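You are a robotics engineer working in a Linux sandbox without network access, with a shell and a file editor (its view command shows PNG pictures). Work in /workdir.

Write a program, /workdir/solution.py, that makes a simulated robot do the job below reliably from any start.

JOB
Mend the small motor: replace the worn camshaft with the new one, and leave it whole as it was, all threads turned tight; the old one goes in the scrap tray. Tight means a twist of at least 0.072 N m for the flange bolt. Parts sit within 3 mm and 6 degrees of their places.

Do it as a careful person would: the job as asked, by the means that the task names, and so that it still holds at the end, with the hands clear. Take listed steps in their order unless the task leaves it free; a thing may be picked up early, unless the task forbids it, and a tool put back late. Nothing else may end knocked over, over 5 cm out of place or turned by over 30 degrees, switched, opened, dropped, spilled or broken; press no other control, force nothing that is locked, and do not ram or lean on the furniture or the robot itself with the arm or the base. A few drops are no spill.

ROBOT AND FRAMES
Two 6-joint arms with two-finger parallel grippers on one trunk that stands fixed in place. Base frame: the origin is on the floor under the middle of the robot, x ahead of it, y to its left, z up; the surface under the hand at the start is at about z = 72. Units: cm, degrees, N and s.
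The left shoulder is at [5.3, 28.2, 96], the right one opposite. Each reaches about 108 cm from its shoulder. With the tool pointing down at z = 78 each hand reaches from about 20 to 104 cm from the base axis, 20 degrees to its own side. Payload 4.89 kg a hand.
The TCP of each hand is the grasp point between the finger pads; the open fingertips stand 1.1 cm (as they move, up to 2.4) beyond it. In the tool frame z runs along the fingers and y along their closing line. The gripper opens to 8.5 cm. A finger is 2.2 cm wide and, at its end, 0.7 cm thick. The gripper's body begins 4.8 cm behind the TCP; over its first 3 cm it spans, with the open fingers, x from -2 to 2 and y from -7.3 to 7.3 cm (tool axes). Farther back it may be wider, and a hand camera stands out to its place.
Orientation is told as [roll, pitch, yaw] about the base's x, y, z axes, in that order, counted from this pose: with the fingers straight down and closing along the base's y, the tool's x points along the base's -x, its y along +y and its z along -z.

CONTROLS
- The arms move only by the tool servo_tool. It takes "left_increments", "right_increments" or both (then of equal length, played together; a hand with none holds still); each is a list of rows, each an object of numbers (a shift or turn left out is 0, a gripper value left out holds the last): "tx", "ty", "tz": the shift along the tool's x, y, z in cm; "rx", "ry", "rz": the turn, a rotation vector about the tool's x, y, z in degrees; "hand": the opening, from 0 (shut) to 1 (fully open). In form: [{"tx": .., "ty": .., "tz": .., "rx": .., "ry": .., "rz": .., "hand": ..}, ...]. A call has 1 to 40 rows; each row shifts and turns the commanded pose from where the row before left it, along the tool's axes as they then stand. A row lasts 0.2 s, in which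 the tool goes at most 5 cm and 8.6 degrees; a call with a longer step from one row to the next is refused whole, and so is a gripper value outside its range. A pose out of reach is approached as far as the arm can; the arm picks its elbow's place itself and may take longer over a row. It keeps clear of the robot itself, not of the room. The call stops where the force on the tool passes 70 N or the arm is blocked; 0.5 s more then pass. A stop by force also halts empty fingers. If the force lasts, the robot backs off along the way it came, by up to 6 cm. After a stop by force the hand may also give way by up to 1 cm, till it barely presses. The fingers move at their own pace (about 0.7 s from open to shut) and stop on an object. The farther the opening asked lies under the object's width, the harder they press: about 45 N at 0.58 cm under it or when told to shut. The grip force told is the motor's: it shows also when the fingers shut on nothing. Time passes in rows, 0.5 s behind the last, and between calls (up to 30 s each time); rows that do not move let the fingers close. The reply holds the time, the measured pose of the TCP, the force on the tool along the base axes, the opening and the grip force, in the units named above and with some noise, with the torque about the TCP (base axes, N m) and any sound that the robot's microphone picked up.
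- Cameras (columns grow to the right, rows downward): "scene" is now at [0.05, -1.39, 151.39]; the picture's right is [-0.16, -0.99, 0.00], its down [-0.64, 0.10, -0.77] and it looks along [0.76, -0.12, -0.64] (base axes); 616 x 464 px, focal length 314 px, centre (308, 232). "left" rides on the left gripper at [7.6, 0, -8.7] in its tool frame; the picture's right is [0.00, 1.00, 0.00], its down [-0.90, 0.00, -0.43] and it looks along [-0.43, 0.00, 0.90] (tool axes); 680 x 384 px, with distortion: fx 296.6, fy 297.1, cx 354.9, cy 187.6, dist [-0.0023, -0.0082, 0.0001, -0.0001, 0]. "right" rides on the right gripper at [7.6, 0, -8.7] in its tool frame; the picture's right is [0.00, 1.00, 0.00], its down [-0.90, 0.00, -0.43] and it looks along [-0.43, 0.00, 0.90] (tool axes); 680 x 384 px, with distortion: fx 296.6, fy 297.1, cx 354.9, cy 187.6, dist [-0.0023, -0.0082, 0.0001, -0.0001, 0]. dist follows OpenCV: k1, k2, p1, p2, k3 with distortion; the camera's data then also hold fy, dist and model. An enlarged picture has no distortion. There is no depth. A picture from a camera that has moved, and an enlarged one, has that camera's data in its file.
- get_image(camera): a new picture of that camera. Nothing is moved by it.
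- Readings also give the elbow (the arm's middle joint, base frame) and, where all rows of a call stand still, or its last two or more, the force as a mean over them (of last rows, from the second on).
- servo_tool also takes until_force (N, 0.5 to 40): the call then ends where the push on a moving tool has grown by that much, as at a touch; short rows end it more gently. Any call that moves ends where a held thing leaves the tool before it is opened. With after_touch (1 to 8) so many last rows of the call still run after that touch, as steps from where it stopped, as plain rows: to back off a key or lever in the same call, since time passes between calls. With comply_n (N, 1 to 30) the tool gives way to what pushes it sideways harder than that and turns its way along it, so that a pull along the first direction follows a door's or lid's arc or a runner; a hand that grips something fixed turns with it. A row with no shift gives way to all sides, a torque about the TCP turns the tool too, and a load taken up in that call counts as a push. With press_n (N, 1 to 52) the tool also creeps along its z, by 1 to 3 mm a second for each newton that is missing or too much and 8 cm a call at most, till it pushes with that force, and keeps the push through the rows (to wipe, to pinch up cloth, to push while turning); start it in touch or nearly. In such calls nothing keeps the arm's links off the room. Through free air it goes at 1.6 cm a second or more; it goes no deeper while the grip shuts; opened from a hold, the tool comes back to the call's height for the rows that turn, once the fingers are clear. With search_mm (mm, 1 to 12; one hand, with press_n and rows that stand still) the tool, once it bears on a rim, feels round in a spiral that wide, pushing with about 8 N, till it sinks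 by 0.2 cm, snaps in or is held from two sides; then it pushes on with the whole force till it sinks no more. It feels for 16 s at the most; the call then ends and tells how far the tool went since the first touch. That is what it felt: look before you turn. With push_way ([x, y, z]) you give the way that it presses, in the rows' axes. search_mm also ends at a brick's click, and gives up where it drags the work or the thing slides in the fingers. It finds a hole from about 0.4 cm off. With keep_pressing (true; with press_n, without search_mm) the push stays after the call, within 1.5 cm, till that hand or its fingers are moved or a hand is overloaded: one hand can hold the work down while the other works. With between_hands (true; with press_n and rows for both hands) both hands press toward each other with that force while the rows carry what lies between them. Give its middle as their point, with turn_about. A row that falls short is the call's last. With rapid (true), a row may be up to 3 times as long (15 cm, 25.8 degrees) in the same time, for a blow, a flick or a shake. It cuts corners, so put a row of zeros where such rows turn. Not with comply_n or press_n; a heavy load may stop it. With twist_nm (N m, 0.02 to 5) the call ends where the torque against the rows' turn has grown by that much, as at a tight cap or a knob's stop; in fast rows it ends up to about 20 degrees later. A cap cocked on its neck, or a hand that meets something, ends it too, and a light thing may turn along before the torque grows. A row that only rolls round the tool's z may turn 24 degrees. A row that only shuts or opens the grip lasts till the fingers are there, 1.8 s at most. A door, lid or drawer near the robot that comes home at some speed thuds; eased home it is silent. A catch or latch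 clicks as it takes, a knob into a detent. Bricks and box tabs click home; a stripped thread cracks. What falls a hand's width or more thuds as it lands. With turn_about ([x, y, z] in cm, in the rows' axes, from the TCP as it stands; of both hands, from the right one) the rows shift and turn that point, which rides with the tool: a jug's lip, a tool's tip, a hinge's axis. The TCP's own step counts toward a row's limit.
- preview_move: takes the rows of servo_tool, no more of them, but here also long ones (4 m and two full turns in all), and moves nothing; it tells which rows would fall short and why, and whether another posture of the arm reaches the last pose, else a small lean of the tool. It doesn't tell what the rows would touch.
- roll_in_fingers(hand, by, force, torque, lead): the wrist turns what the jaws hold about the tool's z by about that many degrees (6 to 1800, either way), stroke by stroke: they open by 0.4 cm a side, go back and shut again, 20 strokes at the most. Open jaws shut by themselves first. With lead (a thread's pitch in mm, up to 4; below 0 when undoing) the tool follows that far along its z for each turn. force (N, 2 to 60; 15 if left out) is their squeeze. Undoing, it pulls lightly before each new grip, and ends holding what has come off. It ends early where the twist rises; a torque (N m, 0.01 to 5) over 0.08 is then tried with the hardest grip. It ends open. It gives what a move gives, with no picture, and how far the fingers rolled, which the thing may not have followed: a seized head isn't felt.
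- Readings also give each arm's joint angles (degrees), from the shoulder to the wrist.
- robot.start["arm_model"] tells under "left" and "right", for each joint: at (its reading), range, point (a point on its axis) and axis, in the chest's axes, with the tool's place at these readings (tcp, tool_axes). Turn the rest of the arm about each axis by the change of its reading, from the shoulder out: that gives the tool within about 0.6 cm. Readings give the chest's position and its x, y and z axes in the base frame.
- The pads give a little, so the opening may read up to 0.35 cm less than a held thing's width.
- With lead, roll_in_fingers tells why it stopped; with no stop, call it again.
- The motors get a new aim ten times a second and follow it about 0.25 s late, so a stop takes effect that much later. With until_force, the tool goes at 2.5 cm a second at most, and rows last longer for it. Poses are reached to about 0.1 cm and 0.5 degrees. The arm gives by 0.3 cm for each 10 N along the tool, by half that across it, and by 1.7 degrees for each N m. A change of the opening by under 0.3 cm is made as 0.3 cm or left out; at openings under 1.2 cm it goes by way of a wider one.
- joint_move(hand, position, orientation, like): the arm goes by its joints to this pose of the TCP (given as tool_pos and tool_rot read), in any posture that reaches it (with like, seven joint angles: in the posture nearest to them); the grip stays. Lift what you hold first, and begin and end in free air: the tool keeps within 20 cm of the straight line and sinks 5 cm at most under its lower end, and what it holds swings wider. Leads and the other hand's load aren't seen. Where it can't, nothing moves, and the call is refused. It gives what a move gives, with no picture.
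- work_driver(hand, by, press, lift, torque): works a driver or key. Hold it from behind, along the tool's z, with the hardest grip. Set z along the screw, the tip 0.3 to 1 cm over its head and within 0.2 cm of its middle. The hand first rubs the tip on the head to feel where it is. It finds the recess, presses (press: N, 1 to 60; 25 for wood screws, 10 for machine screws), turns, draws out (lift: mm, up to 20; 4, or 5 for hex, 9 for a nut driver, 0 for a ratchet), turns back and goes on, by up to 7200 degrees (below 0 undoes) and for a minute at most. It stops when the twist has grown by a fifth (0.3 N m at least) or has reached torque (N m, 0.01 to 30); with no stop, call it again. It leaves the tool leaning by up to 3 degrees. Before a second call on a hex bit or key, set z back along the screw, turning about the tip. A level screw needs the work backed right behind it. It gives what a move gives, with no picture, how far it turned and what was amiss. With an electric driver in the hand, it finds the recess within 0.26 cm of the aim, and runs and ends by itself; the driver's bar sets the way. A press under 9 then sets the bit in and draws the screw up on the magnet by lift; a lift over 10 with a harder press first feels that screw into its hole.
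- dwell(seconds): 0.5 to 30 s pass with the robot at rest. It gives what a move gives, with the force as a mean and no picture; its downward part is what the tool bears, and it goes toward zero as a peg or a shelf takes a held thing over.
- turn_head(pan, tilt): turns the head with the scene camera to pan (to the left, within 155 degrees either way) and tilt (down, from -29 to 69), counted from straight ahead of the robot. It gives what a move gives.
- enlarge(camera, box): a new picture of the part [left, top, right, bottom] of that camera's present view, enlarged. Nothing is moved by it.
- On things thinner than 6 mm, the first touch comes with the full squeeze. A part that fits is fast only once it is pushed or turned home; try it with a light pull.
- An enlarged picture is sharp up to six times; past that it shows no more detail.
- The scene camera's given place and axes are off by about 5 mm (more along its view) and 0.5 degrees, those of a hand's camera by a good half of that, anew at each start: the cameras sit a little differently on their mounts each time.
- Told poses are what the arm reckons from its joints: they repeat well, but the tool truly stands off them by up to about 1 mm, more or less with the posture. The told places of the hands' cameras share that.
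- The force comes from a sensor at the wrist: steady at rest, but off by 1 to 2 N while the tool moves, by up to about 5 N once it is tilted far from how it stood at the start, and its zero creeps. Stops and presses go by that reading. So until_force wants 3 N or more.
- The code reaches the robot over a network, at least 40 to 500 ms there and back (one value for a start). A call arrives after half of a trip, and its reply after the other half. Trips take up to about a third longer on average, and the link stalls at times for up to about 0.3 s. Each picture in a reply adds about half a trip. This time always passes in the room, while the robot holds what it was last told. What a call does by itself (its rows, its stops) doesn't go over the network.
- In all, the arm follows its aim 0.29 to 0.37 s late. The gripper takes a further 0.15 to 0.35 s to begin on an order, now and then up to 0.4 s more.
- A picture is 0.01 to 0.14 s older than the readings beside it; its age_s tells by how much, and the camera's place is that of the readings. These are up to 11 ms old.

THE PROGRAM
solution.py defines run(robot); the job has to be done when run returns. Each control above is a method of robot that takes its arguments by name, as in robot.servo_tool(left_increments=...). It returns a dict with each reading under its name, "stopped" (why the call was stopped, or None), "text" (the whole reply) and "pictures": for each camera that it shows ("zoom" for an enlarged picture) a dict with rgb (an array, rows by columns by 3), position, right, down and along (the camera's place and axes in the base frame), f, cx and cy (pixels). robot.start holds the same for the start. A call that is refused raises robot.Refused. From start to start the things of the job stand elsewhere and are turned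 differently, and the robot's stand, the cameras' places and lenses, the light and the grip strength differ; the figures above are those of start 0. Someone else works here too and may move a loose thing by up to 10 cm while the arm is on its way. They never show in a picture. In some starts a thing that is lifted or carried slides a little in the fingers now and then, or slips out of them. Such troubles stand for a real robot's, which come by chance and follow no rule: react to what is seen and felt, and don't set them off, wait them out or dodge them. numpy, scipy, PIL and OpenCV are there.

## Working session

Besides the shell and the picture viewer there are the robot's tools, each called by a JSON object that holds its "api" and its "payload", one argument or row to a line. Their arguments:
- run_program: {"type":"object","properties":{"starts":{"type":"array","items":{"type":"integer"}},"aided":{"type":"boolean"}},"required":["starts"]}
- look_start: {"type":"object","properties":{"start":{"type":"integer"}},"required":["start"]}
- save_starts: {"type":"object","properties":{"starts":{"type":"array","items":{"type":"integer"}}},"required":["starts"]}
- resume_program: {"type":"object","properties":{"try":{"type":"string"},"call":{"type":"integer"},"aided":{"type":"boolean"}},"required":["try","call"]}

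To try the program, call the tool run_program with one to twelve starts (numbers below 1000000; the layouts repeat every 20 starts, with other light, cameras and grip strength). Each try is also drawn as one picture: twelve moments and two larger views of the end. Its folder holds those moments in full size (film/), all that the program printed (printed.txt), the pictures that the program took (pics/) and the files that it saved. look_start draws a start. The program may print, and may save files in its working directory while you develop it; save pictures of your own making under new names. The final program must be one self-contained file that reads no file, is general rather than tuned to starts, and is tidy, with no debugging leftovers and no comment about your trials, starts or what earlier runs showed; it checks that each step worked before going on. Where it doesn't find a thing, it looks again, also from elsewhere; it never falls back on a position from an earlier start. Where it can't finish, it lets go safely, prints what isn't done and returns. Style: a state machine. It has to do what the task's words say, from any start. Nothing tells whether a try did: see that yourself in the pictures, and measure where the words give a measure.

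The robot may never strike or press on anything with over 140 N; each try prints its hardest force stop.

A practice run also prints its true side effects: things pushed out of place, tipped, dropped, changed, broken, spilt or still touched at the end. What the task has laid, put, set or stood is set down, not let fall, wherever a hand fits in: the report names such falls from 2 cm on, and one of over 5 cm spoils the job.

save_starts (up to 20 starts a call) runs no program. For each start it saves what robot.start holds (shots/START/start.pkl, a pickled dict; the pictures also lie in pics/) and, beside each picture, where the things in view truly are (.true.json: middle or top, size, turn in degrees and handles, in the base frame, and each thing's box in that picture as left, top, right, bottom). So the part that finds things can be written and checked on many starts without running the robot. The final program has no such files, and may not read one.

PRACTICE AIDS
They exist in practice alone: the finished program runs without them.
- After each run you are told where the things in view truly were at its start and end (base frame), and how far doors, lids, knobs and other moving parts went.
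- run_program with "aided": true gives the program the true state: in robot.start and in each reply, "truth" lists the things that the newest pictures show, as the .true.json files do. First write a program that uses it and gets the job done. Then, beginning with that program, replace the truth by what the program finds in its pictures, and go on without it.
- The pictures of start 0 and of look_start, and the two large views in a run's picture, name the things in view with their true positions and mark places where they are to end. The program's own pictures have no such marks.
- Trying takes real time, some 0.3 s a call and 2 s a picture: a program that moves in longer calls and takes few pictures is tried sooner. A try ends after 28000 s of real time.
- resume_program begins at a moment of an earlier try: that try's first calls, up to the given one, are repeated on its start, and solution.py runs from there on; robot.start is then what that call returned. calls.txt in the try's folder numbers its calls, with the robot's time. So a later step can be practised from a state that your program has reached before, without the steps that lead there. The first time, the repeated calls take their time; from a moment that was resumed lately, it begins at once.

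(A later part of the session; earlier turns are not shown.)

```bash
cd /workdir && cat src/a_head.py src/b_vision.py
```

```text
"""Swap the worn camshaft of the small motor for the new one.

The left hand undoes the four bolts, which stay standing in the cover, and lifts the cover aside.
The right hand takes off the thrust collar, lays the worn camshaft in the scrap tray, fits the new
one dot to dot and puts the collar back.  The left hand closes the cover and tightens the bolts.

Lengths are in cm and angles in degrees.  A pose is [x, y, z, yaw, lean about x, lean about y] in
the base frame.  That of a hand is taken at its fingertips; that of a part is called its place.
"""
from collections import Counter
from dataclasses import dataclass
from enum import Enum

import cv2
import numpy as np
from scipy.spatial.transform import Rotation

UP = np.array([0.0, 0.0, 1.0])


def turn(vector):
    """Rotation matrix of a rotation vector."""
    return Rotation.from_rotvec(vector, degrees=True).as_matrix()


def unit(vector):
    return vector / np.maximum(np.linalg.norm(vector, axis=-1, keepdims=True), 1e-9)


def wrap(angle, period=360.0):
    return (angle + period / 2) % period - period / 2


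def bearing(vector):
    return np.degrees(np.arctan2(vector[1], vector[0]))


def toward(angle):
    """Level unit vector with the given bearing."""
    return turn(angle * UP)[:, 0]


def apart(a, b):
    """Level distance of two points."""
    return np.hypot(a[0] - b[0], a[1] - b[1])


def posed(point, yaw=0.0, lean=(0.0, 0.0)):
    return np.r_[point[:3], yaw, lean[:2]].astype(float)


def attitude(pose):
    """The rotation matrix of a pose."""
    return turn([*pose[4:], 0]) @ turn(pose[3] * UP)


def slant(pose):
    return np.hypot(*pose[4:])


def framed(point, rotation):
    """The pose at a point with the given rotation matrix."""
    lean = unit(np.cross(UP, rotation[:, 2])) * np.degrees(np.arccos(min(rotation[2, 2], 1)))
    return posed(point, bearing(turn(-lean) @ rotation[:, 0]), lean)


def at(pose, point):
    """A point given in the frame of a pose, in the base frame."""
    return pose[:3] + attitude(pose) @ point[:3]


def compose(pose, local):
    """A pose given in the frame of another, in the base frame."""
    return framed(at(pose, local), attitude(pose) @ attitude(local))


def inverse(pose):
    return framed(-pose[:3] @ attitude(pose), attitude(pose).T)


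def backed(pose, length):
    """A pose moved up its own axis."""
    return np.r_[at(pose, length * UP), pose[3:]]


def raised(pose, height):
    return levelled(pose, pose[2] + height)


def levelled(pose, z):
    return np.r_[pose[:2], z, pose[3:]]


def spread(limit, step):
    """Evenly spaced values from -limit to limit."""
    return step * np.arange(-int(limit / step), int(limit / step) + 1)


def leans(limit, step):
    """Evenly spaced leans in all directions, up to limit."""
    ticks = spread(limit, step)
    return [(x, y) for x in ticks for y in ticks if np.hypot(x, y) <= limit]


# ------------------------------------------------------------------ outlines
# An outline is an array of rows [point, tangent]; it runs anticlockwise round what it bounds.

def ring(centre, radius, count=32):
    angles = np.linspace(0, 2 * np.pi, count, endpoint=False)
    outward = np.c_[np.cos(angles), np.sin(angles), np.zeros(count)]
    return np.c_[np.asarray(centre) + radius * outward, np.cross(UP, outward)]


def path(corners, spacing):
    rows = []
    for a, b in zip(np.array(corners[:-1], float), np.array(corners[1:], float)):
        count = max(1, int(np.linalg.norm(b - a) / spacing))
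        rows += [np.r_[a + (b - a) * (i + 1) / (count + 1), unit(b - a)] for i in range(count)]
    return np.array(rows)


def polygon(corners, z, spacing):
    return path([(x, y, z) for x, y in [*corners, corners[0]]], spacing)


def moved(outline, rotation, shift=0.0):
    return np.c_[outline[:, :3] @ rotation.T + shift, outline[:, 3:] @ rotation.T]


def placed(outline, place):
    return moved(outline, attitude(place), place[:3])


def fanned(outline, angles):
    return np.vstack([moved(outline, turn(angle * UP)) for angle in angles])


# ------------------------------------------------------------------ vision
# A cue weighs the log colour channels so that the inside of an outline is the brighter side;
# ANY takes edges of any kind.  A model is a list of (outline, cue).

DARK = np.array([[-1, -1, -1]]) / 3
YELLOW = np.array([[0.5, 0.5, -1]])
RED = np.array([[1.0, -1, 0]])
ANY = np.vstack([DARK, YELLOW, RED])


class View:
    """A picture, as seen by a pinhole camera at a known place."""

    def __init__(self, picture, mount):
        self.focal = np.array([picture['f'], picture.get('fy') or picture['f']], float)
        self.centre = np.array([picture['cx'], picture['cy']]) - 0.5
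        rgb = np.ascontiguousarray(picture['rgb'], np.float32)
        self.size = np.array(rgb.shape[1::-1])
        if picture.get('dist') is not None:
            lens = np.r_[np.c_[np.diag(self.focal), self.centre], [UP]]
            maps = cv2.initUndistortRectifyMap(lens, np.array(picture['dist'], float), None, lens,
                                               rgb.shape[1::-1], cv2.CV_32FC1)
            rgb = cv2.remap(rgb, *maps, cv2.INTER_LINEAR, borderMode=cv2.BORDER_REPLICATE)
        self.log = np.log(rgb + 25)
        self.told_eye = np.array(picture['position'], float)
        self.told_axes = np.array([picture[key] for key in ('right', 'down', 'along')], float)
        self.remount(mount)

    def remount(self, mount):
        """Correct the told camera place by a shift and a turn in the camera's own axes."""
        self.eye = self.told_eye + mount[:3] @ self.told_axes
        self.axes = turn(mount[3:]) @ self.told_axes
        return self

    def project(self, points):
        local = (points - self.eye) @ self.axes.T
        return local[..., :2] / np.maximum(local[..., 2:], 0.1) * self.focal + self.centre

    def onto(self, points, z):
        """Where the sight lines through the points cross the level z."""
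        rays = points - self.eye
        return self.eye + rays * (z - self.eye[2]) / rays[..., 2:]

    def shows(self, pixels):
        return np.all((pixels > 2) & (pixels < self.size - 3), axis=-1)

    def scale(self, point):
        """Pixels per cm at a point."""
        return self.focal[0] / np.linalg.norm(point[:3] - self.eye)

    def sample(self, pixels, blur):
        pixels = np.clip(pixels, -10, 5000).astype(np.float32)
        return cv2.remap(cv2.GaussianBlur(self.log, (0, 0), blur), pixels, None, cv2.INTER_LINEAR,
                         borderMode=cv2.BORDER_REPLICATE)

    def plan(self, centre, cells, grain):
        """A level square seen from above (x along the rows), and which cells are in the picture."""
        ticks = np.arange(-cells, cells + 1) * grain
        grid = np.stack([*np.meshgrid(ticks, ticks), np.zeros((len(ticks),) * 2)], -1)
        pixels = self.project(grid + centre[:3])
        return self.sample(pixels, max(0.5, 0.5 * grain * self.scale(centre))), self.shows(pixels)

    def scores(self, model, places, cells, grain):
        """How well edges run along the model, for each place and each cell round their one point."""
        centre = places[0][:3]

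        def flatten(outline):
            points = self.onto(outline[:, :3], centre[2])
            along = unit(self.onto(outline[:, :3] + 0.01 * outline[:, 3:], centre[2]) - points)
            return np.rint((points - centre) / grain).astype(int), 1j * along[:, 0] - along[:, 1]

        def planes(field):
            return np.dstack([field.real, field.imag]).astype(np.float32)

        flats = [[flatten(placed(outline, place)) for place in places] for outline, _ in model]
        rim = max(np.abs(spots).max() for turns in flats for spots, _ in turns)
        image, seen = self.plan(centre, cells + rim, grain)
        image = cv2.GaussianBlur(image, (0, 0), 0.8)
        slopes = np.gradient(image, axis=1) + 1j * np.gradient(image, axis=0)
        total = np.zeros((len(places), 2 * cells + 1, 2 * cells + 1))
        for (_, cue), turns in zip(model, flats):
            slope, power = slopes @ cue.T, min(len(cue), 2)
            strength = np.sqrt((np.abs(slope) ** 2).sum(-1) + 0.02 ** 2)
            field = planes((slope ** power).sum(-1) / strength ** power * seen)
            for layer, (spots, inward) in zip(total, turns):
                stamp = np.zeros((2 * rim + 1,) * 2, complex)
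                np.add.at(stamp, (spots[:, 1] + rim, spots[:, 0] + rim), inward ** power)
                layer += cv2.matchTemplate(field, planes(stamp), cv2.TM_CCORR)
        return total / sum(len(outline) for outline, _ in model)

    def snap(self, outline, cue, reach):
        """The edges within reach of an outline: which rows have one, its pixel and its normal."""
        pixels = self.project(outline[:, :3])
        along = unit(self.project(outline[:, :3] + 0.01 * outline[:, 3:]) - pixels)
        inward = np.c_[along[:, 1], -along[:, 0]]
        count = max(4, int(2 * reach * self.scale(outline.mean(0))))
        steps = np.arange(-count - 2, count + 3) / 2
        profile = self.sample(pixels[:, None] + steps[:, None] * inward[:, None], 1.0) @ cue.T
        slope = profile[:, 2:] - profile[:, :-2]
        slope = slope[..., 0] if len(cue) == 1 else np.linalg.norm(slope, axis=-1)
        before, here, after, steps = slope[:, :-2], slope[:, 1:-1], slope[:, 2:], steps[2:-2]
        peaks = np.where((here >= before) & (here > after) & (here > 0.008), here, 0)
        pick = np.arange(len(pixels)), np.argmax(peaks * np.exp(-(2.5 * steps / count) ** 2), 1)
        bend = np.minimum(before[pick] - 2 * here[pick] + after[pick], -1e-6)
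        offset = steps[pick[1]] + 0.25 * (before[pick] - after[pick]) / bend
        found = (peaks[pick] > 0) & self.shows(pixels)
        return found, (pixels + offset[:, None] * inward)[found], inward[found]


def search(views, model, guess, span, grain, yaws=(0,), lifts=(0,), tilts=((0, 0),), avoid=()):
    """The place within span of the guess where the model fits the views best, and its score.

    yaws, lifts and tilts are tried in addition to the guess's own; avoid lists discs (centre,
    radius) that are left out.
    """
    cells = int(span / grain)
    xs, ys = np.meshgrid(*(middle + grain * np.arange(-cells, cells + 1) for middle in guess[:2]))
    best = guess, -1.0
    for lift in lifts:
        places = [guess + [0, 0, lift, yaw, *tilt] for yaw in yaws for tilt in tilts]
        total = np.mean([view.scores(model, places, cells, grain) for view in views], axis=0)
        for centre, radius in avoid:
            total[:, apart((xs, ys), centre) < radius] = -1
        k, j, i = np.unravel_index(np.argmax(total), total.shape)
        if total[k, j, i] > best[1]:
            best = np.r_[xs[j, i], ys[j, i], places[k][2:]], total[k, j, i]
    return best


def fit(layout, start, freedom, reaches):
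    """Adjust parameters till the (view, outline, cue) triples of layout lie on the edges seen.

    freedom tells how far each parameter is expected to stray from start.
    """
    start, freedom = np.asarray(start, float), np.asarray(freedom, float)
    change, identity = np.zeros(len(start)), np.eye(len(start))

    def misses(x, edges):
        return np.concatenate([
            ((view.project(outline[found, :3]) - pixels) * normals).sum(1)
            / view.scale(outline.mean(0))
            for (view, outline, _), (found, pixels, normals)
            in zip(layout(start + x * freedom), edges)])

    for reach in reaches:
        edges = [view.snap(outline, cue, reach)
                 for view, outline, cue in layout(start + change * freedom)]
        miss, step = misses(change, edges), np.zeros(len(start))
        slopes = np.column_stack([1000 * (misses(change + nudge / 1000, edges) - miss)
                                  for nudge in identity])
        for tolerance in reach * np.array([1, 0.7, 0.5, 0.35, 0.35]):
            weighted = slopes.T * 100 / (1 + ((miss + slopes @ step) / tolerance) ** 2) ** 2
            step = -np.linalg.solve(weighted @ slopes + identity, weighted @ miss + change)
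        change = change + step
    return start + change * freedom
```

```bash
cd /workdir && cat src/c_parts.py src/d_hand.py
```

```text
# ------------------------------------------------------------------ the parts
# The motor's frame, which the cover shares, lies on the crank's axis in the cover's top face.
# A camshaft's lies in the top face of its gear, with x toward the red dot; the others' on their top.

BOLT_HEADS = [(7.68, -4.23, 1.0), (-7.55, 6.66, 1.0), (-3.78, -10.11, 1.0), (5.77, 8.09, 1.0)]
WALL_OUTSIDE = [(7.15, 6.44), (5.61, 7.56), (-5.65, 7.55), (-7.0, 6.37), (-7.0, -5.94),
                (-3.55, -9.55), (2.25, -9.8), (7.14, -4.03)]
WALL_INSIDE = [(6.49, 6.05), (5.2, 6.94), (-4.95, 6.95), (-6.44, 5.44), (-6.42, -5.69),
               (-3.28, -8.98), (1.99, -9.2), (6.53, -3.79)]
CAM_SEAT = (-1.21, -4.82, -3.17)
COLLAR_SEAT = 0.89      # over the gear's face
CRANK_TOP = 4.4
MOTOR_HEIGHT = 14.1     # of the cover's face over the board
BOARD_HEIGHT = 1.5
TRAY_HEIGHT = 3.2       # of its rim over the board
THREAD_LENGTH = 0.75
THREAD_PITCH = 0.125

COVER_MODEL = [
    (np.vstack([polygon(WALL_OUTSIDE, 0, 0.6), ring((*CAM_SEAT[:2], 0.61), 1.25, 12),
                fanned(polygon([(3, -0.14), (6, -0.14), (6, 0.14), (3, 0.14)], 0.15, 0.9),
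                       (3.9, 50.1, 96.2, 186.4, -50.8))]), ANY),
    (np.vstack([ring((0, 0, 1.44), 1.77, 40), ring((-3.82, 4.22, 0.99), 1.14, 28)]), DARK)]
CASE_MODEL = [
    (np.vstack([ring((x, y, -2.8), 0.94, 12) for x, y, _ in BOLT_HEADS]
               + [ring((0, 0, CRANK_TOP), 0.8, 12)]), ANY),
    (np.vstack([polygon(WALL_OUTSIDE, -2.8, 0.6), polygon(WALL_INSIDE, -2.8, 0.6)]), DARK)]
BOLT_MODEL = [
    (np.vstack([polygon([0.68 * toward(angle)[:2] for angle in range(0, 360, 60)], 0, 0.1),
                ring((0, 0, -0.79), 0.85, 24)]), ANY)]
COLLAR_MODEL = [(np.vstack([ring((0, 0, 0), 1.19), ring((0, 0, 0), 0.75)]), ANY)]
COPPER_RING = [(ring((0, 0, -0.2), 1.22), YELLOW), (ring((0, 0, -0.2), 0.66, 20), -YELLOW)]
TOOTH = np.vstack([path([(3.05, -0.16, 0), (3.38, -0.05, 0)], 1),
                   path([(3.38, 0.05, 0), (3.05, 0.16, 0)], 1)])
CAM_DOT = [(ring((2.09, 0, -0.1), 0.39), RED)]
CAM_MODEL = CAM_DOT + [
    (np.vstack([fanned(TOOTH, (np.arange(44) + 0.5) * 360 / 44), ring((0, 0, -0.02), 2.72, 40),
                ring((0, 0, 3.28), 0.54, 24), ring((0, 0, 3.07), 0.7, 24)]), ANY)]
SHAFT_END = [(ring((0, 0, 3.15), 0.65, 16), ANY)]
GEAR = SHAFT_END + [(ring((0, 0, -0.2), 3.27, 48), ANY)]
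YELLOW_GEAR = SHAFT_END + [(ring((0, 0, -0.2), 3.27, 48), YELLOW)]
CAM_PASSES = [(GEAR, 0.18, [0]), (GEAR + CAM_DOT, 0.12, spread(179, 5)),
              (CAM_MODEL, 0.035, spread(13.5, 1.5))]
CRANK_DOT = [(ring((0, 0, -0.08), 0.22), RED)]
TRAY_MODEL = [(polygon([(8.4, -7.3), (8.4, 7.3), (-8.4, 7.3), (-8.4, -7.3)], 0, 0.8), RED)]


@dataclass(frozen=True, eq=False)
class Part:
    name: str
    radius: float           # what a picture of it has to show
    hover: float            # height of the fingertips over it for a close look
    passes: list            # (model, grain, yaws) from coarse to fine
    least: float            # score from which it counts as seen
    sketch: tuple = ()      # (model, grain, yaws) to spot it from afar
    width: float = 0.0      # between the fingers
    opening: float = 8.5    # of the fingers round it
    depth: float = 0.0      # of the fingertips under its origin, in the grip
    top: float = 0.0        # its height over its origin
    foot: float = 0.0       # its origin's height over what it stands on
    carry: float = 0.0      # its height over the motor's origin on the way
    lead: float = 0.0       # height over its seat from which it is felt in
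    push: float = 0.0       # N, to seat it


CASE = Part('open case', 12, 8.5, [(CASE_MODEL, 0.1, spread(4.5, 1.5))], 0.5)
BOLT = Part('bolt', 2.5, 3.5, [(BOLT_MODEL, 0.07, spread(30, 10)), (BOLT_MODEL, 0.03, spread(9, 3))],
            0.42, width=1.2, opening=2.1, depth=0.6)
COVER = Part('cover', 12, 8.5, [(COVER_MODEL, 0.2, spread(9, 3)), (COVER_MODEL, 0.08, spread(2, 1))],
             0.42, (COVER_MODEL, 0.25, spread(179, 3)),
             width=4.8, opening=5.7, depth=-0.1, top=2.4, foot=2.8, carry=9.8, lead=8.8, push=14)
COLLAR = Part('collar', 3.5, 5, [(COLLAR_MODEL, 0.07, [0]), (COLLAR_MODEL, 0.035, [0])],
              0.45, (COPPER_RING, 0.12, [0]),
              width=2.4, opening=3.6, depth=0.7, foot=0.6, carry=6.2, lead=4.2, push=5)
WORN, NEW = (Part(name, 6, 7.5, CAM_PASSES, 0.33, (gear, 0.2, [0]),
                  width=1.4, opening=2.6, depth=-0.8, top=3.3, foot=6.33, carry=6.5, lead=5, push=6)
             for name, gear in (('worn camshaft', GEAR), ('new camshaft', YELLOW_GEAR)))


def locate(views, part, guess):
    """The place of a part that lies within about 2 cm of the guess, and how well it shows."""
    place, span = guess, 2.0
    for model, grain, yaws in part.passes:
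        place, _ = search(views, model, place, span, grain, yaws, spread(min(span, 1.2), 4 * grain))
        span = 3.5 * grain

    def layout(x):
        return [(view, placed(outline, x), cue) for view in views for outline, cue in model]

    place = fit(layout, place, [0.5, 0.5, 0.5, 10], grain * np.array([2.5, 1.8, 1.3]))
    return search(views, model, place, 0, grain)


def finger_model(gap):
    """The pale strips on the sides of the fully open fingers, in the tool's frame."""
    strips, ends = [], []
    for side in (1, -1):
        inner, outer = side * (gap / 2 + 0.184), side * (gap / 2 + 0.712)
        corners = [(inner, 0.746), (inner, -2.67), (outer, -2.67), (outer, -0.75)]
        strips.append(path([(1.095, y, z) for y, z in corners[::side]], 0.1))
        ends.append(path([(1.095, inner, 0.746), (1.095, outer, 0.746)], 0.07))
    return [(np.vstack(strips), -DARK), (np.vstack(ends), ANY)]


def calibrate_mount(views, fingers, motor):
    """A hand camera's mount, the motor's place and its score, from views of cover and fingers.

    fingers holds the finger model for each view, in the base frame.
    """
    middle = np.r_[fingers[0][0][0][:, :3].mean(0), 0]
    model = [(moved(outline, np.eye(3), -middle[:3]), cue) for outline, cue in fingers[0]]
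    seen, _ = search([views[0].remount(np.zeros(6))], model, middle, 1.2, 0.04,
                     lifts=spread(1.4, 0.15))
    mount = np.r_[views[0].told_axes @ (middle - seen)[:3], 0, 0, 0]
    views = [view.remount(mount) for view in views]
    motor, _ = search(views, COVER_MODEL, motor, 4, 0.15, spread(4.5, 1.5), spread(3, 0.5))

    def layout(x):
        cover = [(placed(outline, x), cue) for outline, cue in COVER_MODEL]
        return [(view.remount(x[4:]), *piece)
                for view, hand in zip(views, fingers) for piece in cover + hand]

    x = fit(layout, np.r_[motor, mount], [1, 1, 1, 3] + [0.3] * 6, (0.3, 0.2, 0.15, 0.1, 0.1))
    return (x[4:], *search([view.remount(x[4:]) for view in views], COVER_MODEL, x[:4], 0, 0.08))


def clutter(view, place, radius):
    """The share of a level square that shows strong edges."""
    image, seen = view.plan(place, int(radius / 0.3), 0.3)
    edges = np.linalg.norm(np.gradient(image, axis=(0, 1)), axis=(0, 3)) > 0.15
    return np.mean(edges | ~seen)


def tray_filling(view, tray):
    """The share of the tray's inside that is not red."""
    redness = view.plan(tray, 30, 0.2)[0] @ RED[0]
    return np.mean(redness < 0.6 * np.median(redness))


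# ------------------------------------------------------------------ the robot

FINGERS_DOWN = np.diag([-1.0, 1.0, -1.0])
FULL_GAP = 8.5
FINGERTIP = 2.4         # beyond the TCP
WRIST_LIMIT = 170
STILL = [{}, {}]


class Trouble(Exception):
    """A step did not work."""


class Rig:
    """The robot, its latest readings and its cameras."""

    def __init__(self, robot):
        self.robot, self.reading = robot, robot.start

    def call(self, control, **arguments):
        self.reading = getattr(self.robot, control)(**arguments)

    def picture(self, camera, mount):
        return View(self.robot.get_image(camera=camera)['pictures'][camera], mount)

    def close_up(self, camera, mount, whole, point, radius):
        """A new picture of what lies round a point; whole is the camera's full view."""
        half = np.maximum(radius * whole.scale(point) / whole.size[1], 1 / 12) * whole.size
        if half[1] > 0.4 * whole.size[1]:
            return self.picture(camera, mount)
        middle = np.clip(whole.project(point[:3]), half, whole.size - half)
        box = [int(edge) for edge in np.r_[middle - half, middle + half]]
        return View(self.robot.enlarge(camera=camera, box=box)['pictures']['zoom'], mount)

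    def gaze(self, point, radius):
        """Turn the head to a point and take a picture of what lies round it."""
        sight = point[:3] - self.robot.start['pictures']['scene']['position']
        tilt = np.degrees(np.arctan2(-sight[2], np.hypot(*sight[:2])))
        self.call('turn_head', pan=float(bearing(sight)), tilt=float(min(tilt, 68)))
        return self.close_up('scene', np.zeros(6), self.picture('scene', np.zeros(6)), point, radius)


class Hand:
    """One arm with its gripper and camera."""

    def __init__(self, rig, side):
        self.rig, self.side = rig, side
        self.sign = 1 if side == 'left' else -1
        self.shoulder = np.array([6.0, 42.0 * self.sign, 96.0])
        self.rest = np.array([55.0, 38.0 * self.sign, 104, 0, 0, 0])
        self.mount = np.zeros(6)
        self.load = None
        self.lens = View(rig.reading['pictures'][side], self.mount)     # kept in the tool's frame
        self.lens.eye = (self.lens.eye - self.read('tool_pos')) @ self.axes
        self.lens.axes = self.lens.axes @ self.axes

    def read(self, name):
        return np.array(self.rig.reading[f'{self.side}_{name}'], float)

    @property
    def axes(self):
        told = Rotation.from_euler('xyz', self.read('tool_rot'), degrees=True)
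        return told.as_matrix() @ FINGERS_DOWN

    @property
    def wrist(self):
        return self.sign * self.read('joint angles')[6]

    @property
    def pose(self):
        axes = self.axes
        lean = unit(np.cross(axes[:, 2], UP)) * np.degrees(np.arccos(min(-axes[2, 2], 1)))
        rough = self.wrist - self.sign * self.read('joint angles')[0]
        yaw = rough + wrap(bearing(turn(-lean) @ -axes[:, 0]) - rough)
        return np.r_[self.read('tool_pos') + FINGERTIP * axes[:, 2], yaw, lean[:2]]

    def heading(self, point):
        """The yaw at which the wrist is in the middle of its range, over a point."""
        offset = np.arcsin(13.3 / max(apart(point, self.shoulder), 13.3))
        return bearing(point[:2] - self.shoulder[:2]) + self.sign * np.degrees(offset)

    def pose_at(self, point, yaw=None):
        """The pose with the fingertips at a point, as upright as the arm's reach allows."""
        heading = self.heading(point)
        for angle in np.arange(0, 30, 0.25):
            lean = angle * toward(heading - 90)
            back = turn(lean) @ UP
            flange = point[:3] + 26.6 * back
            ahead = toward(self.heading(flange))
            span = flange - 10 * unit(np.cross(np.cross(UP, ahead), back)) - self.shoulder
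            if np.hypot(span @ ahead, span[2]) < 81.3:
                break
        return np.r_[point[:3], heading if yaw is None else yaw, lean[:2]]

    def reaches(self, point):
        return np.linalg.norm(self.pose_at(raised(point, 12))[4:]) < 5

    def play(self, rows, **limits):
        """Run rows; tells whether one of the limits ended them."""
        for first in range(0, len(rows), 40):
            self.rig.call('servo_tool', **{f'{self.side}_increments': rows[first:first + 40]}, **limits)
            stopped = self.rig.reading['stopped']
            if self.load and ('left the tool' in str(stopped) or not self.holds(self.load)):
                raise Trouble(f'the {self.load.name} slipped out of the fingers')
            if stopped and not limits:
                raise Trouble(f'the {self.side} hand was stopped: {stopped}')
            if stopped:
                return True
        return False

    def move(self, pose, gap=None, pace=3.5, touch=None):
        """Go straight to a pose, pace cm a row; with touch (N), tells whether it met something."""
        start, heading = self.pose, self.heading(pose)
        way = pose - start
        way[3] = heading + np.clip(wrap(pose[3] - heading), -WRIST_LIMIT, WRIST_LIMIT) - start[3]
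        count = int(max(np.linalg.norm(way[:3]) / pace, np.linalg.norm(way[3:]) / 8)) + 1
        shares = np.ones(count) if touch or count == 1 else np.r_[0.3, 0.7, np.ones(count - 1), 0.6, 0.25]
        position, axes, rows = self.read('tool_pos'), self.axes, []
        for share in np.cumsum(shares) / shares.sum():
            step = start + share * way
            next_axes = turn([*step[4:], 0]) @ turn(step[3] * UP) @ FINGERS_DOWN
            next_position = step[:3] - FINGERTIP * next_axes[:, 2]
            row = np.r_[(next_position - position) @ axes,
                        Rotation.from_matrix(axes.T @ next_axes).as_rotvec(degrees=True)]
            rows.append(dict(zip(('tx', 'ty', 'tz', 'rx', 'ry', 'rz'), row.tolist())))
            position, axes = next_position, next_axes
        if gap is not None:
            rows[0]['hand'] = gap / FULL_GAP
        return self.play(rows, **({'until_force': touch} if touch else {}))

    def settle(self, pose):
        """Take up what a move has fallen short of a pose."""
        for _ in range(2):
            miss = self.pose - pose
            if np.linalg.norm(miss[:3]) > 0.08 or np.linalg.norm(wrap(miss[3:])) > 0.7:
                self.move(pose)

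    def grip(self, gap):
        self.play([{'hand': gap / FULL_GAP}])

    def holds(self, part):
        return abs(self.read('finger_gap') - part.width) < 0.3 and self.read('grasp_force') > 5

    def spin(self, angle, rise=0.0, pace=24, **limits):
        """Roll anticlockwise, as seen from above."""
        count = int(abs(angle) / pace) + 1
        return self.play([{'rz': float(-angle / count), 'tz': float(-rise / count)}] * count, **limits)

    def look(self, point, radius):
        self.play(STILL)
        local = (point[:3] - self.read('tool_pos')) @ self.axes
        return self.rig.close_up(self.side, self.mount, self.lens, local, radius)


class Spanner:
    """A hand that turns a bolt by the flats of its head, stroke by stroke."""

    STROKE_END = 150
    TIGHT = 0.15        # N m; twice what is asked, to stand clear of the sensor's noise

    def __init__(self, hand, head):
        self.hand = hand
        self.pose = levelled(hand.pose_at(raised(head, 0.6), head[3]), head[2] - BOLT.depth)
        self.pose[3] = hand.pose[3] + wrap(head[3] - hand.pose[3], 60)
        self.turned = 0.0
        self.idle_twist = 0.0
        hand.move(raised(self.pose, 1.3), gap=BOLT.opening)
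        hand.settle(raised(self.pose, 1.3))
        if hand.move(self.pose, pace=0.25, touch=5):
            raise Trouble('the fingers do not go over the head of the bolt')

    def stroke(self, angle, pace=24, **limits):
        """Take a fresh grip and turn by up to angle; tells whether a limit ended the stroke."""
        hand, way = self.hand, np.sign(angle)
        back = -way * 60 * ((WRIST_LIMIT - 8 + way * hand.wrist) // 60)
        hand.grip(BOLT.opening)
        hand.spin(back)
        self.pose[3] += back
        hand.settle(self.pose)
        self.idle_twist = hand.read('wrist_torque')[2]
        hand.grip(0)
        if not hand.holds(BOLT):
            raise Trouble('the fingers have missed the bolt')
        angle = way * min(abs(angle), self.STROKE_END - way * hand.wrist)
        stopped = hand.spin(angle, angle / 360 * THREAD_PITCH, pace, **limits)
        self.follow()
        return stopped

    def follow(self):
        angle = self.hand.pose[3] - self.pose[3]
        self.pose[2:4] += angle / 360 * THREAD_PITCH, angle
        self.turned += angle

    def run(self, angle, **limits):
        """Turn on by angle in quick strokes, or till a limit ends one."""
        goal = self.turned + angle
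        for _ in range(int(abs(angle) / 240) + 1):
            if abs(goal - self.turned) < 20 or self.stroke(goal - self.turned, **limits):
                return

    def is_free(self):
        """Whether the gripped bolt follows a light pull."""
        self.hand.play([{'tz': -0.3}] + STILL)
        pull = -self.hand.read('force')[2]
        self.hand.play([{'tz': 0.3}])
        return pull < 2.5

    def is_tight(self):
        """Whether the gripped bolt, turned on in small steps, comes to bear the full twist."""
        twists = [0.0]
        for _ in range(12):
            self.hand.play([{'rz': 2.0}] + 2 * STILL)
            self.follow()
            twists.append(self.hand.read('wrist_torque')[2] - self.idle_twist)
            if np.mean(twists[-2:]) > self.TIGHT:
                return True
        return False

    def let_go(self):
        self.hand.grip(BOLT.opening)
        self.hand.move(raised(self.pose, 1.5))
```

```bash
cd /workdir && cat src/e_job.py
```

```text
# ------------------------------------------------------------------ the job

BENCH_HEIGHT = 72
ATTEMPTS = 5


class State(Enum):
    """The steps in their order; each is done by the method of Repair that bears its name."""
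    SURVEY = 'find the motor, the new camshaft and the scrap tray'
    CALIBRATE = 'measure the motor with the hand cameras'
    UNDO_BOLT = 'undo the bolts'
    REMOVE_COVER = 'take off the cover'
    REMOVE_COLLAR = 'take off the thrust collar'
    SCRAP_WORN = 'lay the worn camshaft in the scrap tray'
    FIT_NEW = 'fit the new camshaft'
    FIT_COLLAR = 'put the thrust collar back'
    FIT_COVER = 'put the cover back'
    TIGHTEN_BOLT = 'tighten the bolts'
    WITHDRAW = 'take the hands clear'


class Repair:
    def __init__(self, robot):
        self.rig = Rig(robot)
        self.left, self.right = Hand(self.rig, 'left'), Hand(self.rig, 'right')
        self.motor = np.array([0, 0, BENCH_HEIGHT + BOARD_HEIGHT + MOTOR_HEIGHT, 0])
        self.tray = None
        self.places = {part: [] for part in (COVER, COLLAR, WORN, NEW)}     # likeliest first
        self.parking = {}
        self.bolts = []     # still to be undone, or to be tightened

    def run(self):
        state, failures = State.SURVEY, Counter()
        troubles = (Trouble, self.rig.robot.Refused)
        while state:
            try:
                state = getattr(self, state.name.lower())()
            except troubles as trouble:
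                print(f'Trying to {state.value}: {trouble}.')
                failures[state] += 1
                try:
                    self.free_hands()
                except troubles as further:
                    print(f'Freeing the hands: {further}.')
                if failures[state] >= ATTEMPTS:
                    return self.give_up(state)
        print('The motor is mended.')

    def give_up(self, state):
        try:
            self.withdraw()
        except (Trouble, self.rig.robot.Refused) as trouble:
            print(f'Taking the hands clear: {trouble}.')
        steps = list(State)
        print('Not done: ' + '; '.join(step.value for step in steps[steps.index(state):-1]) + '.')

    # ---- states

    def survey(self):
        self.withdraw()
        for spot in ((75, 0), (75, 35), (75, -35), (45, 0), (100, 0)):
            guess = np.r_[spot, self.motor[2], 0]
            guess, _ = search([self.rig.gaze(guess, 25)], COVER_MODEL, guess, 22, 0.3, spread(179, 4))
            self.motor, score = search([self.rig.gaze(guess, 12)], COVER_MODEL, guess, 2, 0.15, spread(5, 1))
            if score > 0.44:
                break
        else:
            raise Trouble('the motor is not to be seen')
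        view = self.rig.gaze(levelled(self.motor, self.board), 33)
        self.tray, score = search([view], TRAY_MODEL, levelled(self.motor, self.board + TRAY_HEIGHT),
                                  40, 0.6, spread(89, 4))
        if score < 0.7:
            raise Trouble('the scrap tray is not to be seen')
        spare, _ = search([view], YELLOW_GEAR, levelled(self.motor, self.board + NEW.foot), 35, 0.3)
        self.places[NEW] = [spare]
        bench = -MOTOR_HEIGHT - BOARD_HEIGHT
        for part, spots in ((COVER, [(1.7, 22.5, -MOTOR_HEIGHT), (-20, 20, bench)]),
                            (COLLAR, [(-21, -8, bench), (-21, 0, bench)]),
                            (WORN, [(-17, -30, bench), (-25, -30, bench)]),
                            (NEW, [(-17, -20, bench), (-25, -20, bench)])):
            spots = [np.r_[at(self.motor, spot), self.motor[3]] for spot in spots]
            clearest = min(spots, key=lambda spot: max(clutter(view, spot, 0.7 * part.radius), 0.1))
            self.parking[part] = raised(clearest, part.foot)
        return State.CALIBRATE

    def calibrate(self):
        for hand in (self.right, self.left):
            views, fingers = [], []
            for swing, offset in ((0, (0, 0, 14)), (110, (2, 2, 9.5)), (-110, (2, -3, 9.5))):
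                point = self.motor[:3] + offset
                self.travel(hand, hand.pose_at(point, hand.heading(point) + swing), FULL_GAP)
                views.append(hand.look(self.motor, 20))
                fingers.append([(moved(outline, hand.axes, hand.read('tool_pos')), cue)
                                for outline, cue in finger_model(hand.read('finger_gap'))])
            mount, motor, score = calibrate_mount(views, fingers, self.motor)
            if score < 0.5:
                raise Trouble(f'the {hand.side} camera does not show the motor clearly')
            self.places[NEW][0][:2] += (motor - self.motor)[:2]
            hand.mount, self.motor = mount, motor
        self.bolts = list(BOLT_HEADS)
        return State.UNDO_BOLT

    def undo_bolt(self):
        head, rise = self.next_bolt()
        spanner = Spanner(self.left, head)
        spanner.run(360 * max(THREAD_LENGTH - rise, 0) / THREAD_PITCH + 180)
        for _ in range(5):
            if spanner.is_free():
                break
            spanner.stroke(300)
        else:
            raise Trouble('a bolt does not come free')
        spanner.let_go()
        self.bolts.pop(0)
        return State.UNDO_BOLT if self.bolts else State.REMOVE_COVER

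    def remove_cover(self):
        self.expect(COVER, self.motor, likeliest=False)
        place = self.find(self.left, COVER)
        grip = self.take(self.left, COVER, place, place[3] + 12)
        self.set_down(self.left, grip, self.parking[COVER])
        return State.REMOVE_COLLAR

    def remove_collar(self):
        self.motor = self.measure(self.right, CASE, self.motor)
        self.expect(COLLAR, raised(self.cam_seat, COLLAR_SEAT), likeliest=False)
        self.set_down(self.right, self.take_collar(), self.parking[COLLAR])
        return State.SCRAP_WORN

    def scrap_worn(self):
        hand = self.right
        self.tray, score = search([self.overlook(hand, self.tray)], TRAY_MODEL, self.tray, 12, 0.3, spread(30, 3))
        if score < 0.7:
            raise Trouble('the scrap tray is not to be seen')
        self.expect(WORN, self.cam_seat, likeliest=False)
        place = self.find(hand, WORN)
        self.take(hand, WORN, place, self.facing_crank(hand, place))

        # The hand leans over, away from the motor, till the camshaft lies on its gear and foot.
        aside = toward(self.tray[3] + 90)
        aside *= np.sign(aside @ (self.tray - self.motor)[:3])
        lying = np.r_[self.tray[:3] + 2.8 * aside + 1.7 * UP, bearing(aside), 55 * np.cross(UP, aside)[:2]]
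        hand.move(hand.pose_at(levelled(self.tray - [6, 0, 0, 0], hand.pose[2]), 0), pace=2)
        hand.move(raised(lying, 11), pace=2)
        hand.move(raised(lying, 2.5), pace=2)
        if not hand.move(raised(lying, -1.5), pace=0.2, touch=3):
            raise Trouble('the floor of the tray is not where it should be')
        self.release(hand)
        hand.move(hand.pose - np.r_[4 * hand.axes[:, 2], 0, 0, 0], gap=3.5, pace=1.5)
        hand.move(raised(hand.pose, 8))
        if tray_filling(self.overlook(hand, self.tray), self.tray) < 0.04:
            raise Trouble('the worn camshaft is not in the tray')
        return State.FIT_NEW

    def fit_new(self):
        hand = self.right
        self.motor = self.measure(hand, CASE, self.motor)
        seat = self.cam_seat
        mark = levelled(self.motor, seat[2])
        self.travel(hand, hand.pose_at(levelled(seat, self.clearance + 2), seat[3]), FULL_GAP)
        mark, score = search([hand.look(mark, 4)], CRANK_DOT, mark, 2, 0.03)
        if score < 0.7:
            raise Trouble('the red dot on the crank gear is not to be seen')
        seat[3] = bearing(mark - seat)
        place = self.find(hand, NEW)
        grip = self.take(hand, NEW, place, hand.heading(place) + wrap(place[3] - hand.heading(place), 180))
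        place = self.fit_in(hand, grip, seat)
        if abs(wrap(place[3] - seat[3])) > 3:
            raise Trouble('the red dots do not face each other')
        return State.FIT_COLLAR

    def fit_collar(self):
        seat = raised(self.cam_seat, COLLAR_SEAT)
        seat[:2] = self.measure(self.right, NEW, self.cam_seat)[:2]
        grip = self.take_collar()
        if np.linalg.norm(grip[4:]) > 2:
            self.set_down(self.right, grip, self.parking[COLLAR])
            grip = self.take_collar()
        self.fit_in(self.right, grip, seat)
        return State.FIT_COVER

    def fit_cover(self):
        self.motor = self.measure(self.left, CASE, self.motor)
        place = self.find(self.left, COVER)
        grip = self.take(self.left, COVER, place, place[3] + 12)
        place = self.fit_in(self.left, grip, self.motor)
        if abs(wrap(place[3] - self.motor[3])) > 1.5:
            raise Trouble('the cover sits askew')
        self.motor, self.bolts = place, list(BOLT_HEADS)
        return State.TIGHTEN_BOLT

    def tighten_bolt(self):
        head, rise = self.next_bolt()
        spanner = Spanner(self.left, head)
        spanner.run(-360 * np.clip(rise - 0.05, 0, THREAD_LENGTH - 0.04) / THREAD_PITCH, twist_nm=0.14)
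        for _ in range(5):
            if spanner.stroke(-300, pace=4, twist_nm=0.08) and spanner.is_tight():
                break
        else:
            raise Trouble('a bolt does not get tight')
        spanner.let_go()
        if self.next_bolt()[1] > 0.2:
            raise Trouble('a bolt has jammed short of its seat')
        self.bolts.pop(0)
        return State.TIGHTEN_BOLT if self.bolts else State.WITHDRAW

    def withdraw(self):
        for hand in (self.left, self.right):
            self.send_home(hand)

    # ---- where things are

    @property
    def board(self):
        return self.motor[2] - MOTOR_HEIGHT

    @property
    def clearance(self):
        """The height at which empty fingers pass over the motor."""
        return self.motor[2] + CRANK_TOP + 1

    @property
    def cam_seat(self):
        point = at(self.motor, CAM_SEAT)
        return np.r_[point, bearing(self.motor[:3] - point)]

    def facing_crank(self, hand, place):
        """A yaw at which the fingers close across the line from a place to the crank."""
        return hand.heading(place) + wrap(bearing(self.motor - place) - hand.heading(place), 180)

    def expect(self, part, place, likeliest=True):
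        others = [known for known in self.places[part] if apart(known, place) > 1]
        self.places[part] = [place] + others if likeliest else others + [place]

    def overlook(self, hand, place, swing=0):
        """A wide picture from high over a place."""
        yaw = hand.heading(place) + swing
        point = levelled(place, self.clearance + 7)[:3] - 3 * toward(yaw)
        self.travel(hand, hand.pose_at(point, yaw), FULL_GAP)
        return hand.look(place, 30)

    def inspect(self, hand, part, guess):
        """The place of a part near the guess, seen from two sides; None if it is not there."""
        for _ in range(3):
            point = raised(guess, part.hover)
            if apart(point, self.motor) < 18:
                point[2] = max(point[2], self.clearance)
            views = []
            for swing in (-50, 50):
                pose = hand.pose_at(point, hand.heading(point) + swing)
                self.travel(hand, pose, max(part.opening, 0.7 * part.radius))
                views.append(hand.look(guess, part.radius))
            place, score = locate(views, part, guess)
            if score < part.least:
                break
            if apart(place, guess) < 1.2:
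                return place
            guess = place
        return None

    def measure(self, hand, part, guess):
        place = self.inspect(hand, part, guess)
        if place is None:
            raise Trouble(f'the {part.name} is not to be seen where it should be')
        return place

    def guesses(self, hand, part):
        """Where a part may be: where it was or was going, then whatever looks like it round there."""
        yield from list(self.places[part])
        last = levelled(self.places[part][0], self.board - BOARD_HEIGHT / 2 + part.foot)
        avoid = [(self.motor, 8), (self.tray, 8)] + [(self.places[NEW][0], 3)] * (part is not NEW)
        lookouts = [(last, swing) for swing in (0, 110, -110)]
        lookouts += [(last + np.r_[15 * toward(angle), 0], 0) for angle in range(0, 360, 90)]
        model, grain, yaws = part.sketch
        for centre, swing in lookouts:
            if not hand.reaches(centre):
                continue
            view = self.overlook(hand, centre, swing)
            for _ in range(3):
                guess, _ = search([view], model, centre, 14, grain, yaws, avoid=avoid)
                avoid.append((guess, 1.5))
                guess, score = locate([hand.look(guess, part.radius + 1)], part, guess)
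                if score > part.least and hand.reaches(guess):
                    yield guess
                    break

    def find(self, hand, part):
        for guess in self.guesses(hand, part):
            place = self.inspect(hand, part, guess)
            if place is not None:
                self.expect(part, place)
                return place
        raise Trouble(f'the {part.name} is not to be found')

    def next_bolt(self):
        """The head of the bolt whose turn it is, and how far it stands over its seat."""
        seat = np.r_[at(self.motor, self.bolts[0]), 0]
        head = self.measure(self.left, BOLT, seat)
        return head, head[2] - seat[2]

    # ---- moving and handling

    def send_home(self, hand):
        if np.linalg.norm((hand.pose - hand.rest)[:3]) > 2:
            if hand.pose[2] < self.clearance + 2:
                hand.move(hand.pose_at(levelled(hand.pose, self.clearance + 2), hand.pose[3]))
            hand.move(hand.rest)

    def travel(self, hand, pose, gap):
        """Take an empty hand to a pose, clear of the motor and with the other hand out of the way."""
        self.send_home(self.right if hand is self.left else self.left)
        if apart(hand.pose, pose) > 2 or pose[2] >= self.clearance:
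            if hand.pose[2] < self.clearance - 0.3:
                hand.move(hand.pose_at(levelled(hand.pose, self.clearance), hand.pose[3]))
            if pose[2] < self.clearance:
                hand.move(hand.pose_at(levelled(pose, self.clearance), pose[3]), gap)
        hand.move(pose, gap)

    def take(self, hand, part, place, yaw, lean=None):
        """Grip a part from over it and lift it.  Returns the hand's pose less the part's place."""
        pose = hand.pose_at(raised(place, -part.depth), yaw)
        if lean is not None:
            pose[4:] = lean
        back = np.r_[turn([*pose[4:], 0]) @ UP, 0, 0, 0]
        ready = pose + back * (part.depth + part.top + 1)
        hand.move(levelled(ready, hand.pose[2]), gap=part.opening)
        hand.move(ready, pace=2)
        hand.settle(ready)
        model, grain, _ = part.passes[-1]
        if search([hand.look(place, part.radius)], model, place, 0.25, grain)[1] < 0.75 * part.least:
            raise Trouble(f'the {part.name} is no longer where it was')
        if hand.move(pose + 0.5 * back, pace=0.4, touch=5):
            raise Trouble(f'something is in the way round the {part.name}')
        if hand.move(pose, pace=0.08, touch=3):
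            hand.move(levelled(pose, hand.pose[2] + 0.05))
        hand.grip(0)
        if not hand.holds(part):
            raise Trouble(f'the fingers have missed the {part.name}')
        pose = np.r_[pose[:2], hand.pose[2:]]
        hand.load = part
        if hand.move(raised(pose, 2) + back, pace=0.25, touch=15):
            hand.move(pose, pace=0.25, touch=15)
            self.release(hand)
            raise Trouble(f'the {part.name} does not come up')
        hand.move(levelled(pose + back, self.motor[2] + part.carry - part.depth), pace=1.5)
        return pose - np.r_[place, 0, 0]

    def take_collar(self):
        """Take the collar; close beside the motor the hand leans away from the wall to do so."""
        hand = self.right
        place = self.find(hand, COLLAR)
        wall = placed(polygon(WALL_OUTSIDE, 0, 1), self.motor)[:, :3]
        nearest = wall[np.argmin(apart(wall.T, place))]
        if place[2] < self.board + 2 and apart(nearest, place) < 5.5:
            place[3] = bearing(nearest - place[:3])
            return self.take(hand, COLLAR, place, place[3], 20 * toward(place[3] - 90)[:2])
        place[3] = self.facing_crank(hand, place)
        return self.take(hand, COLLAR, place, place[3])

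    def carry(self, hand, grip, place, height):
        """Bring the held part to a height over a place.  Returns the pose that puts it there."""
        pose = np.r_[place, 0, 0] + grip
        self.expect(hand.load, place)
        hand.move(levelled(pose, max(hand.pose[2], pose[2] + height)), pace=2)
        hand.move(raised(pose, height), pace=2)
        return pose

    def release(self, hand):
        part, hand.load = hand.load, None
        hand.grip(part.opening)

    def set_down(self, hand, grip, place):
        part = hand.load
        pose = self.carry(hand, grip, place, 2)
        if not hand.move(raised(pose, -2), pace=0.15, touch=4):
            raise Trouble(f'nothing bears the {part.name}')
        self.release(hand)
        hand.move(raised(hand.pose, part.depth + part.top + 2), pace=1.5)

    def held_place(self, hand, grip):
        """Where the held part is seen; it may have slid down between the fingers."""
        guess = (hand.pose - grip)[:4]
        model, grain, _ = hand.load.passes[-1]
        view = hand.look(guess, hand.load.radius)
        return search([view], model, guess, 0.09, grain, spread(2, 1), spread(1, 0.08) - 0.6)[0]

    def fit_in(self, hand, grip, seat):
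        """Feel the held part into its seat.  Returns the place where it is then seen."""
        part = hand.load
        pose = self.carry(hand, grip, seat, part.lead)
        hand.settle(raised(pose, part.lead))
        for _ in range(4):
            hand.move(raised(pose, -0.8), pace=0.2, touch=part.push)
            if self.held_place(hand, grip)[2] < seat[2] + 0.35:
                break
            hand.play(STILL, press_n=part.push + 3, search_mm=3)
            hand.play([{'rz': angle} for angle in (1, 1, -1, -1, -1, -1, 1, 1)], press_n=part.push)
            pose[:2] = hand.pose[:2]
        else:
            raise Trouble(f'the {part.name} does not go into its seat')
        self.release(hand)
        hand.move(levelled(hand.pose, self.clearance), pace=1.5)
        place = self.measure(hand, part, seat)
        self.expect(part, place)
        if apart(place, seat) > 0.2 or abs(place[2] - seat[2]) > 0.25:
            raise Trouble(f'the {part.name} is not home in its seat')
        return place

    def free_hands(self):
        """After a trouble: set down what is still held, note where a lost part fell, and open."""
        self.rig.call('dwell', seconds=1.5)
        for hand in (self.left, self.right):
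            part = hand.load
            if part and hand.holds(part):
                hand.move(levelled(hand.pose, self.motor[2] + part.carry - part.depth), pace=1.5)
                grip = np.r_[0, 0, -part.depth, hand.pose[3] - self.parking[part][3], 0, 0]
                self.set_down(hand, grip, self.parking[part])
            elif part:
                if apart(hand.pose, self.motor) > 8:
                    floor = self.board - BOARD_HEIGHT / 2
                    self.expect(part, np.r_[hand.pose[:2], floor + part.foot, self.motor[3]])
                self.release(hand)
            elif hand.read('grasp_force') > 5:
                hand.grip(min(float(hand.read('finger_gap')) + 1, FULL_GAP))


def run(robot):
    Repair(robot).run()
```

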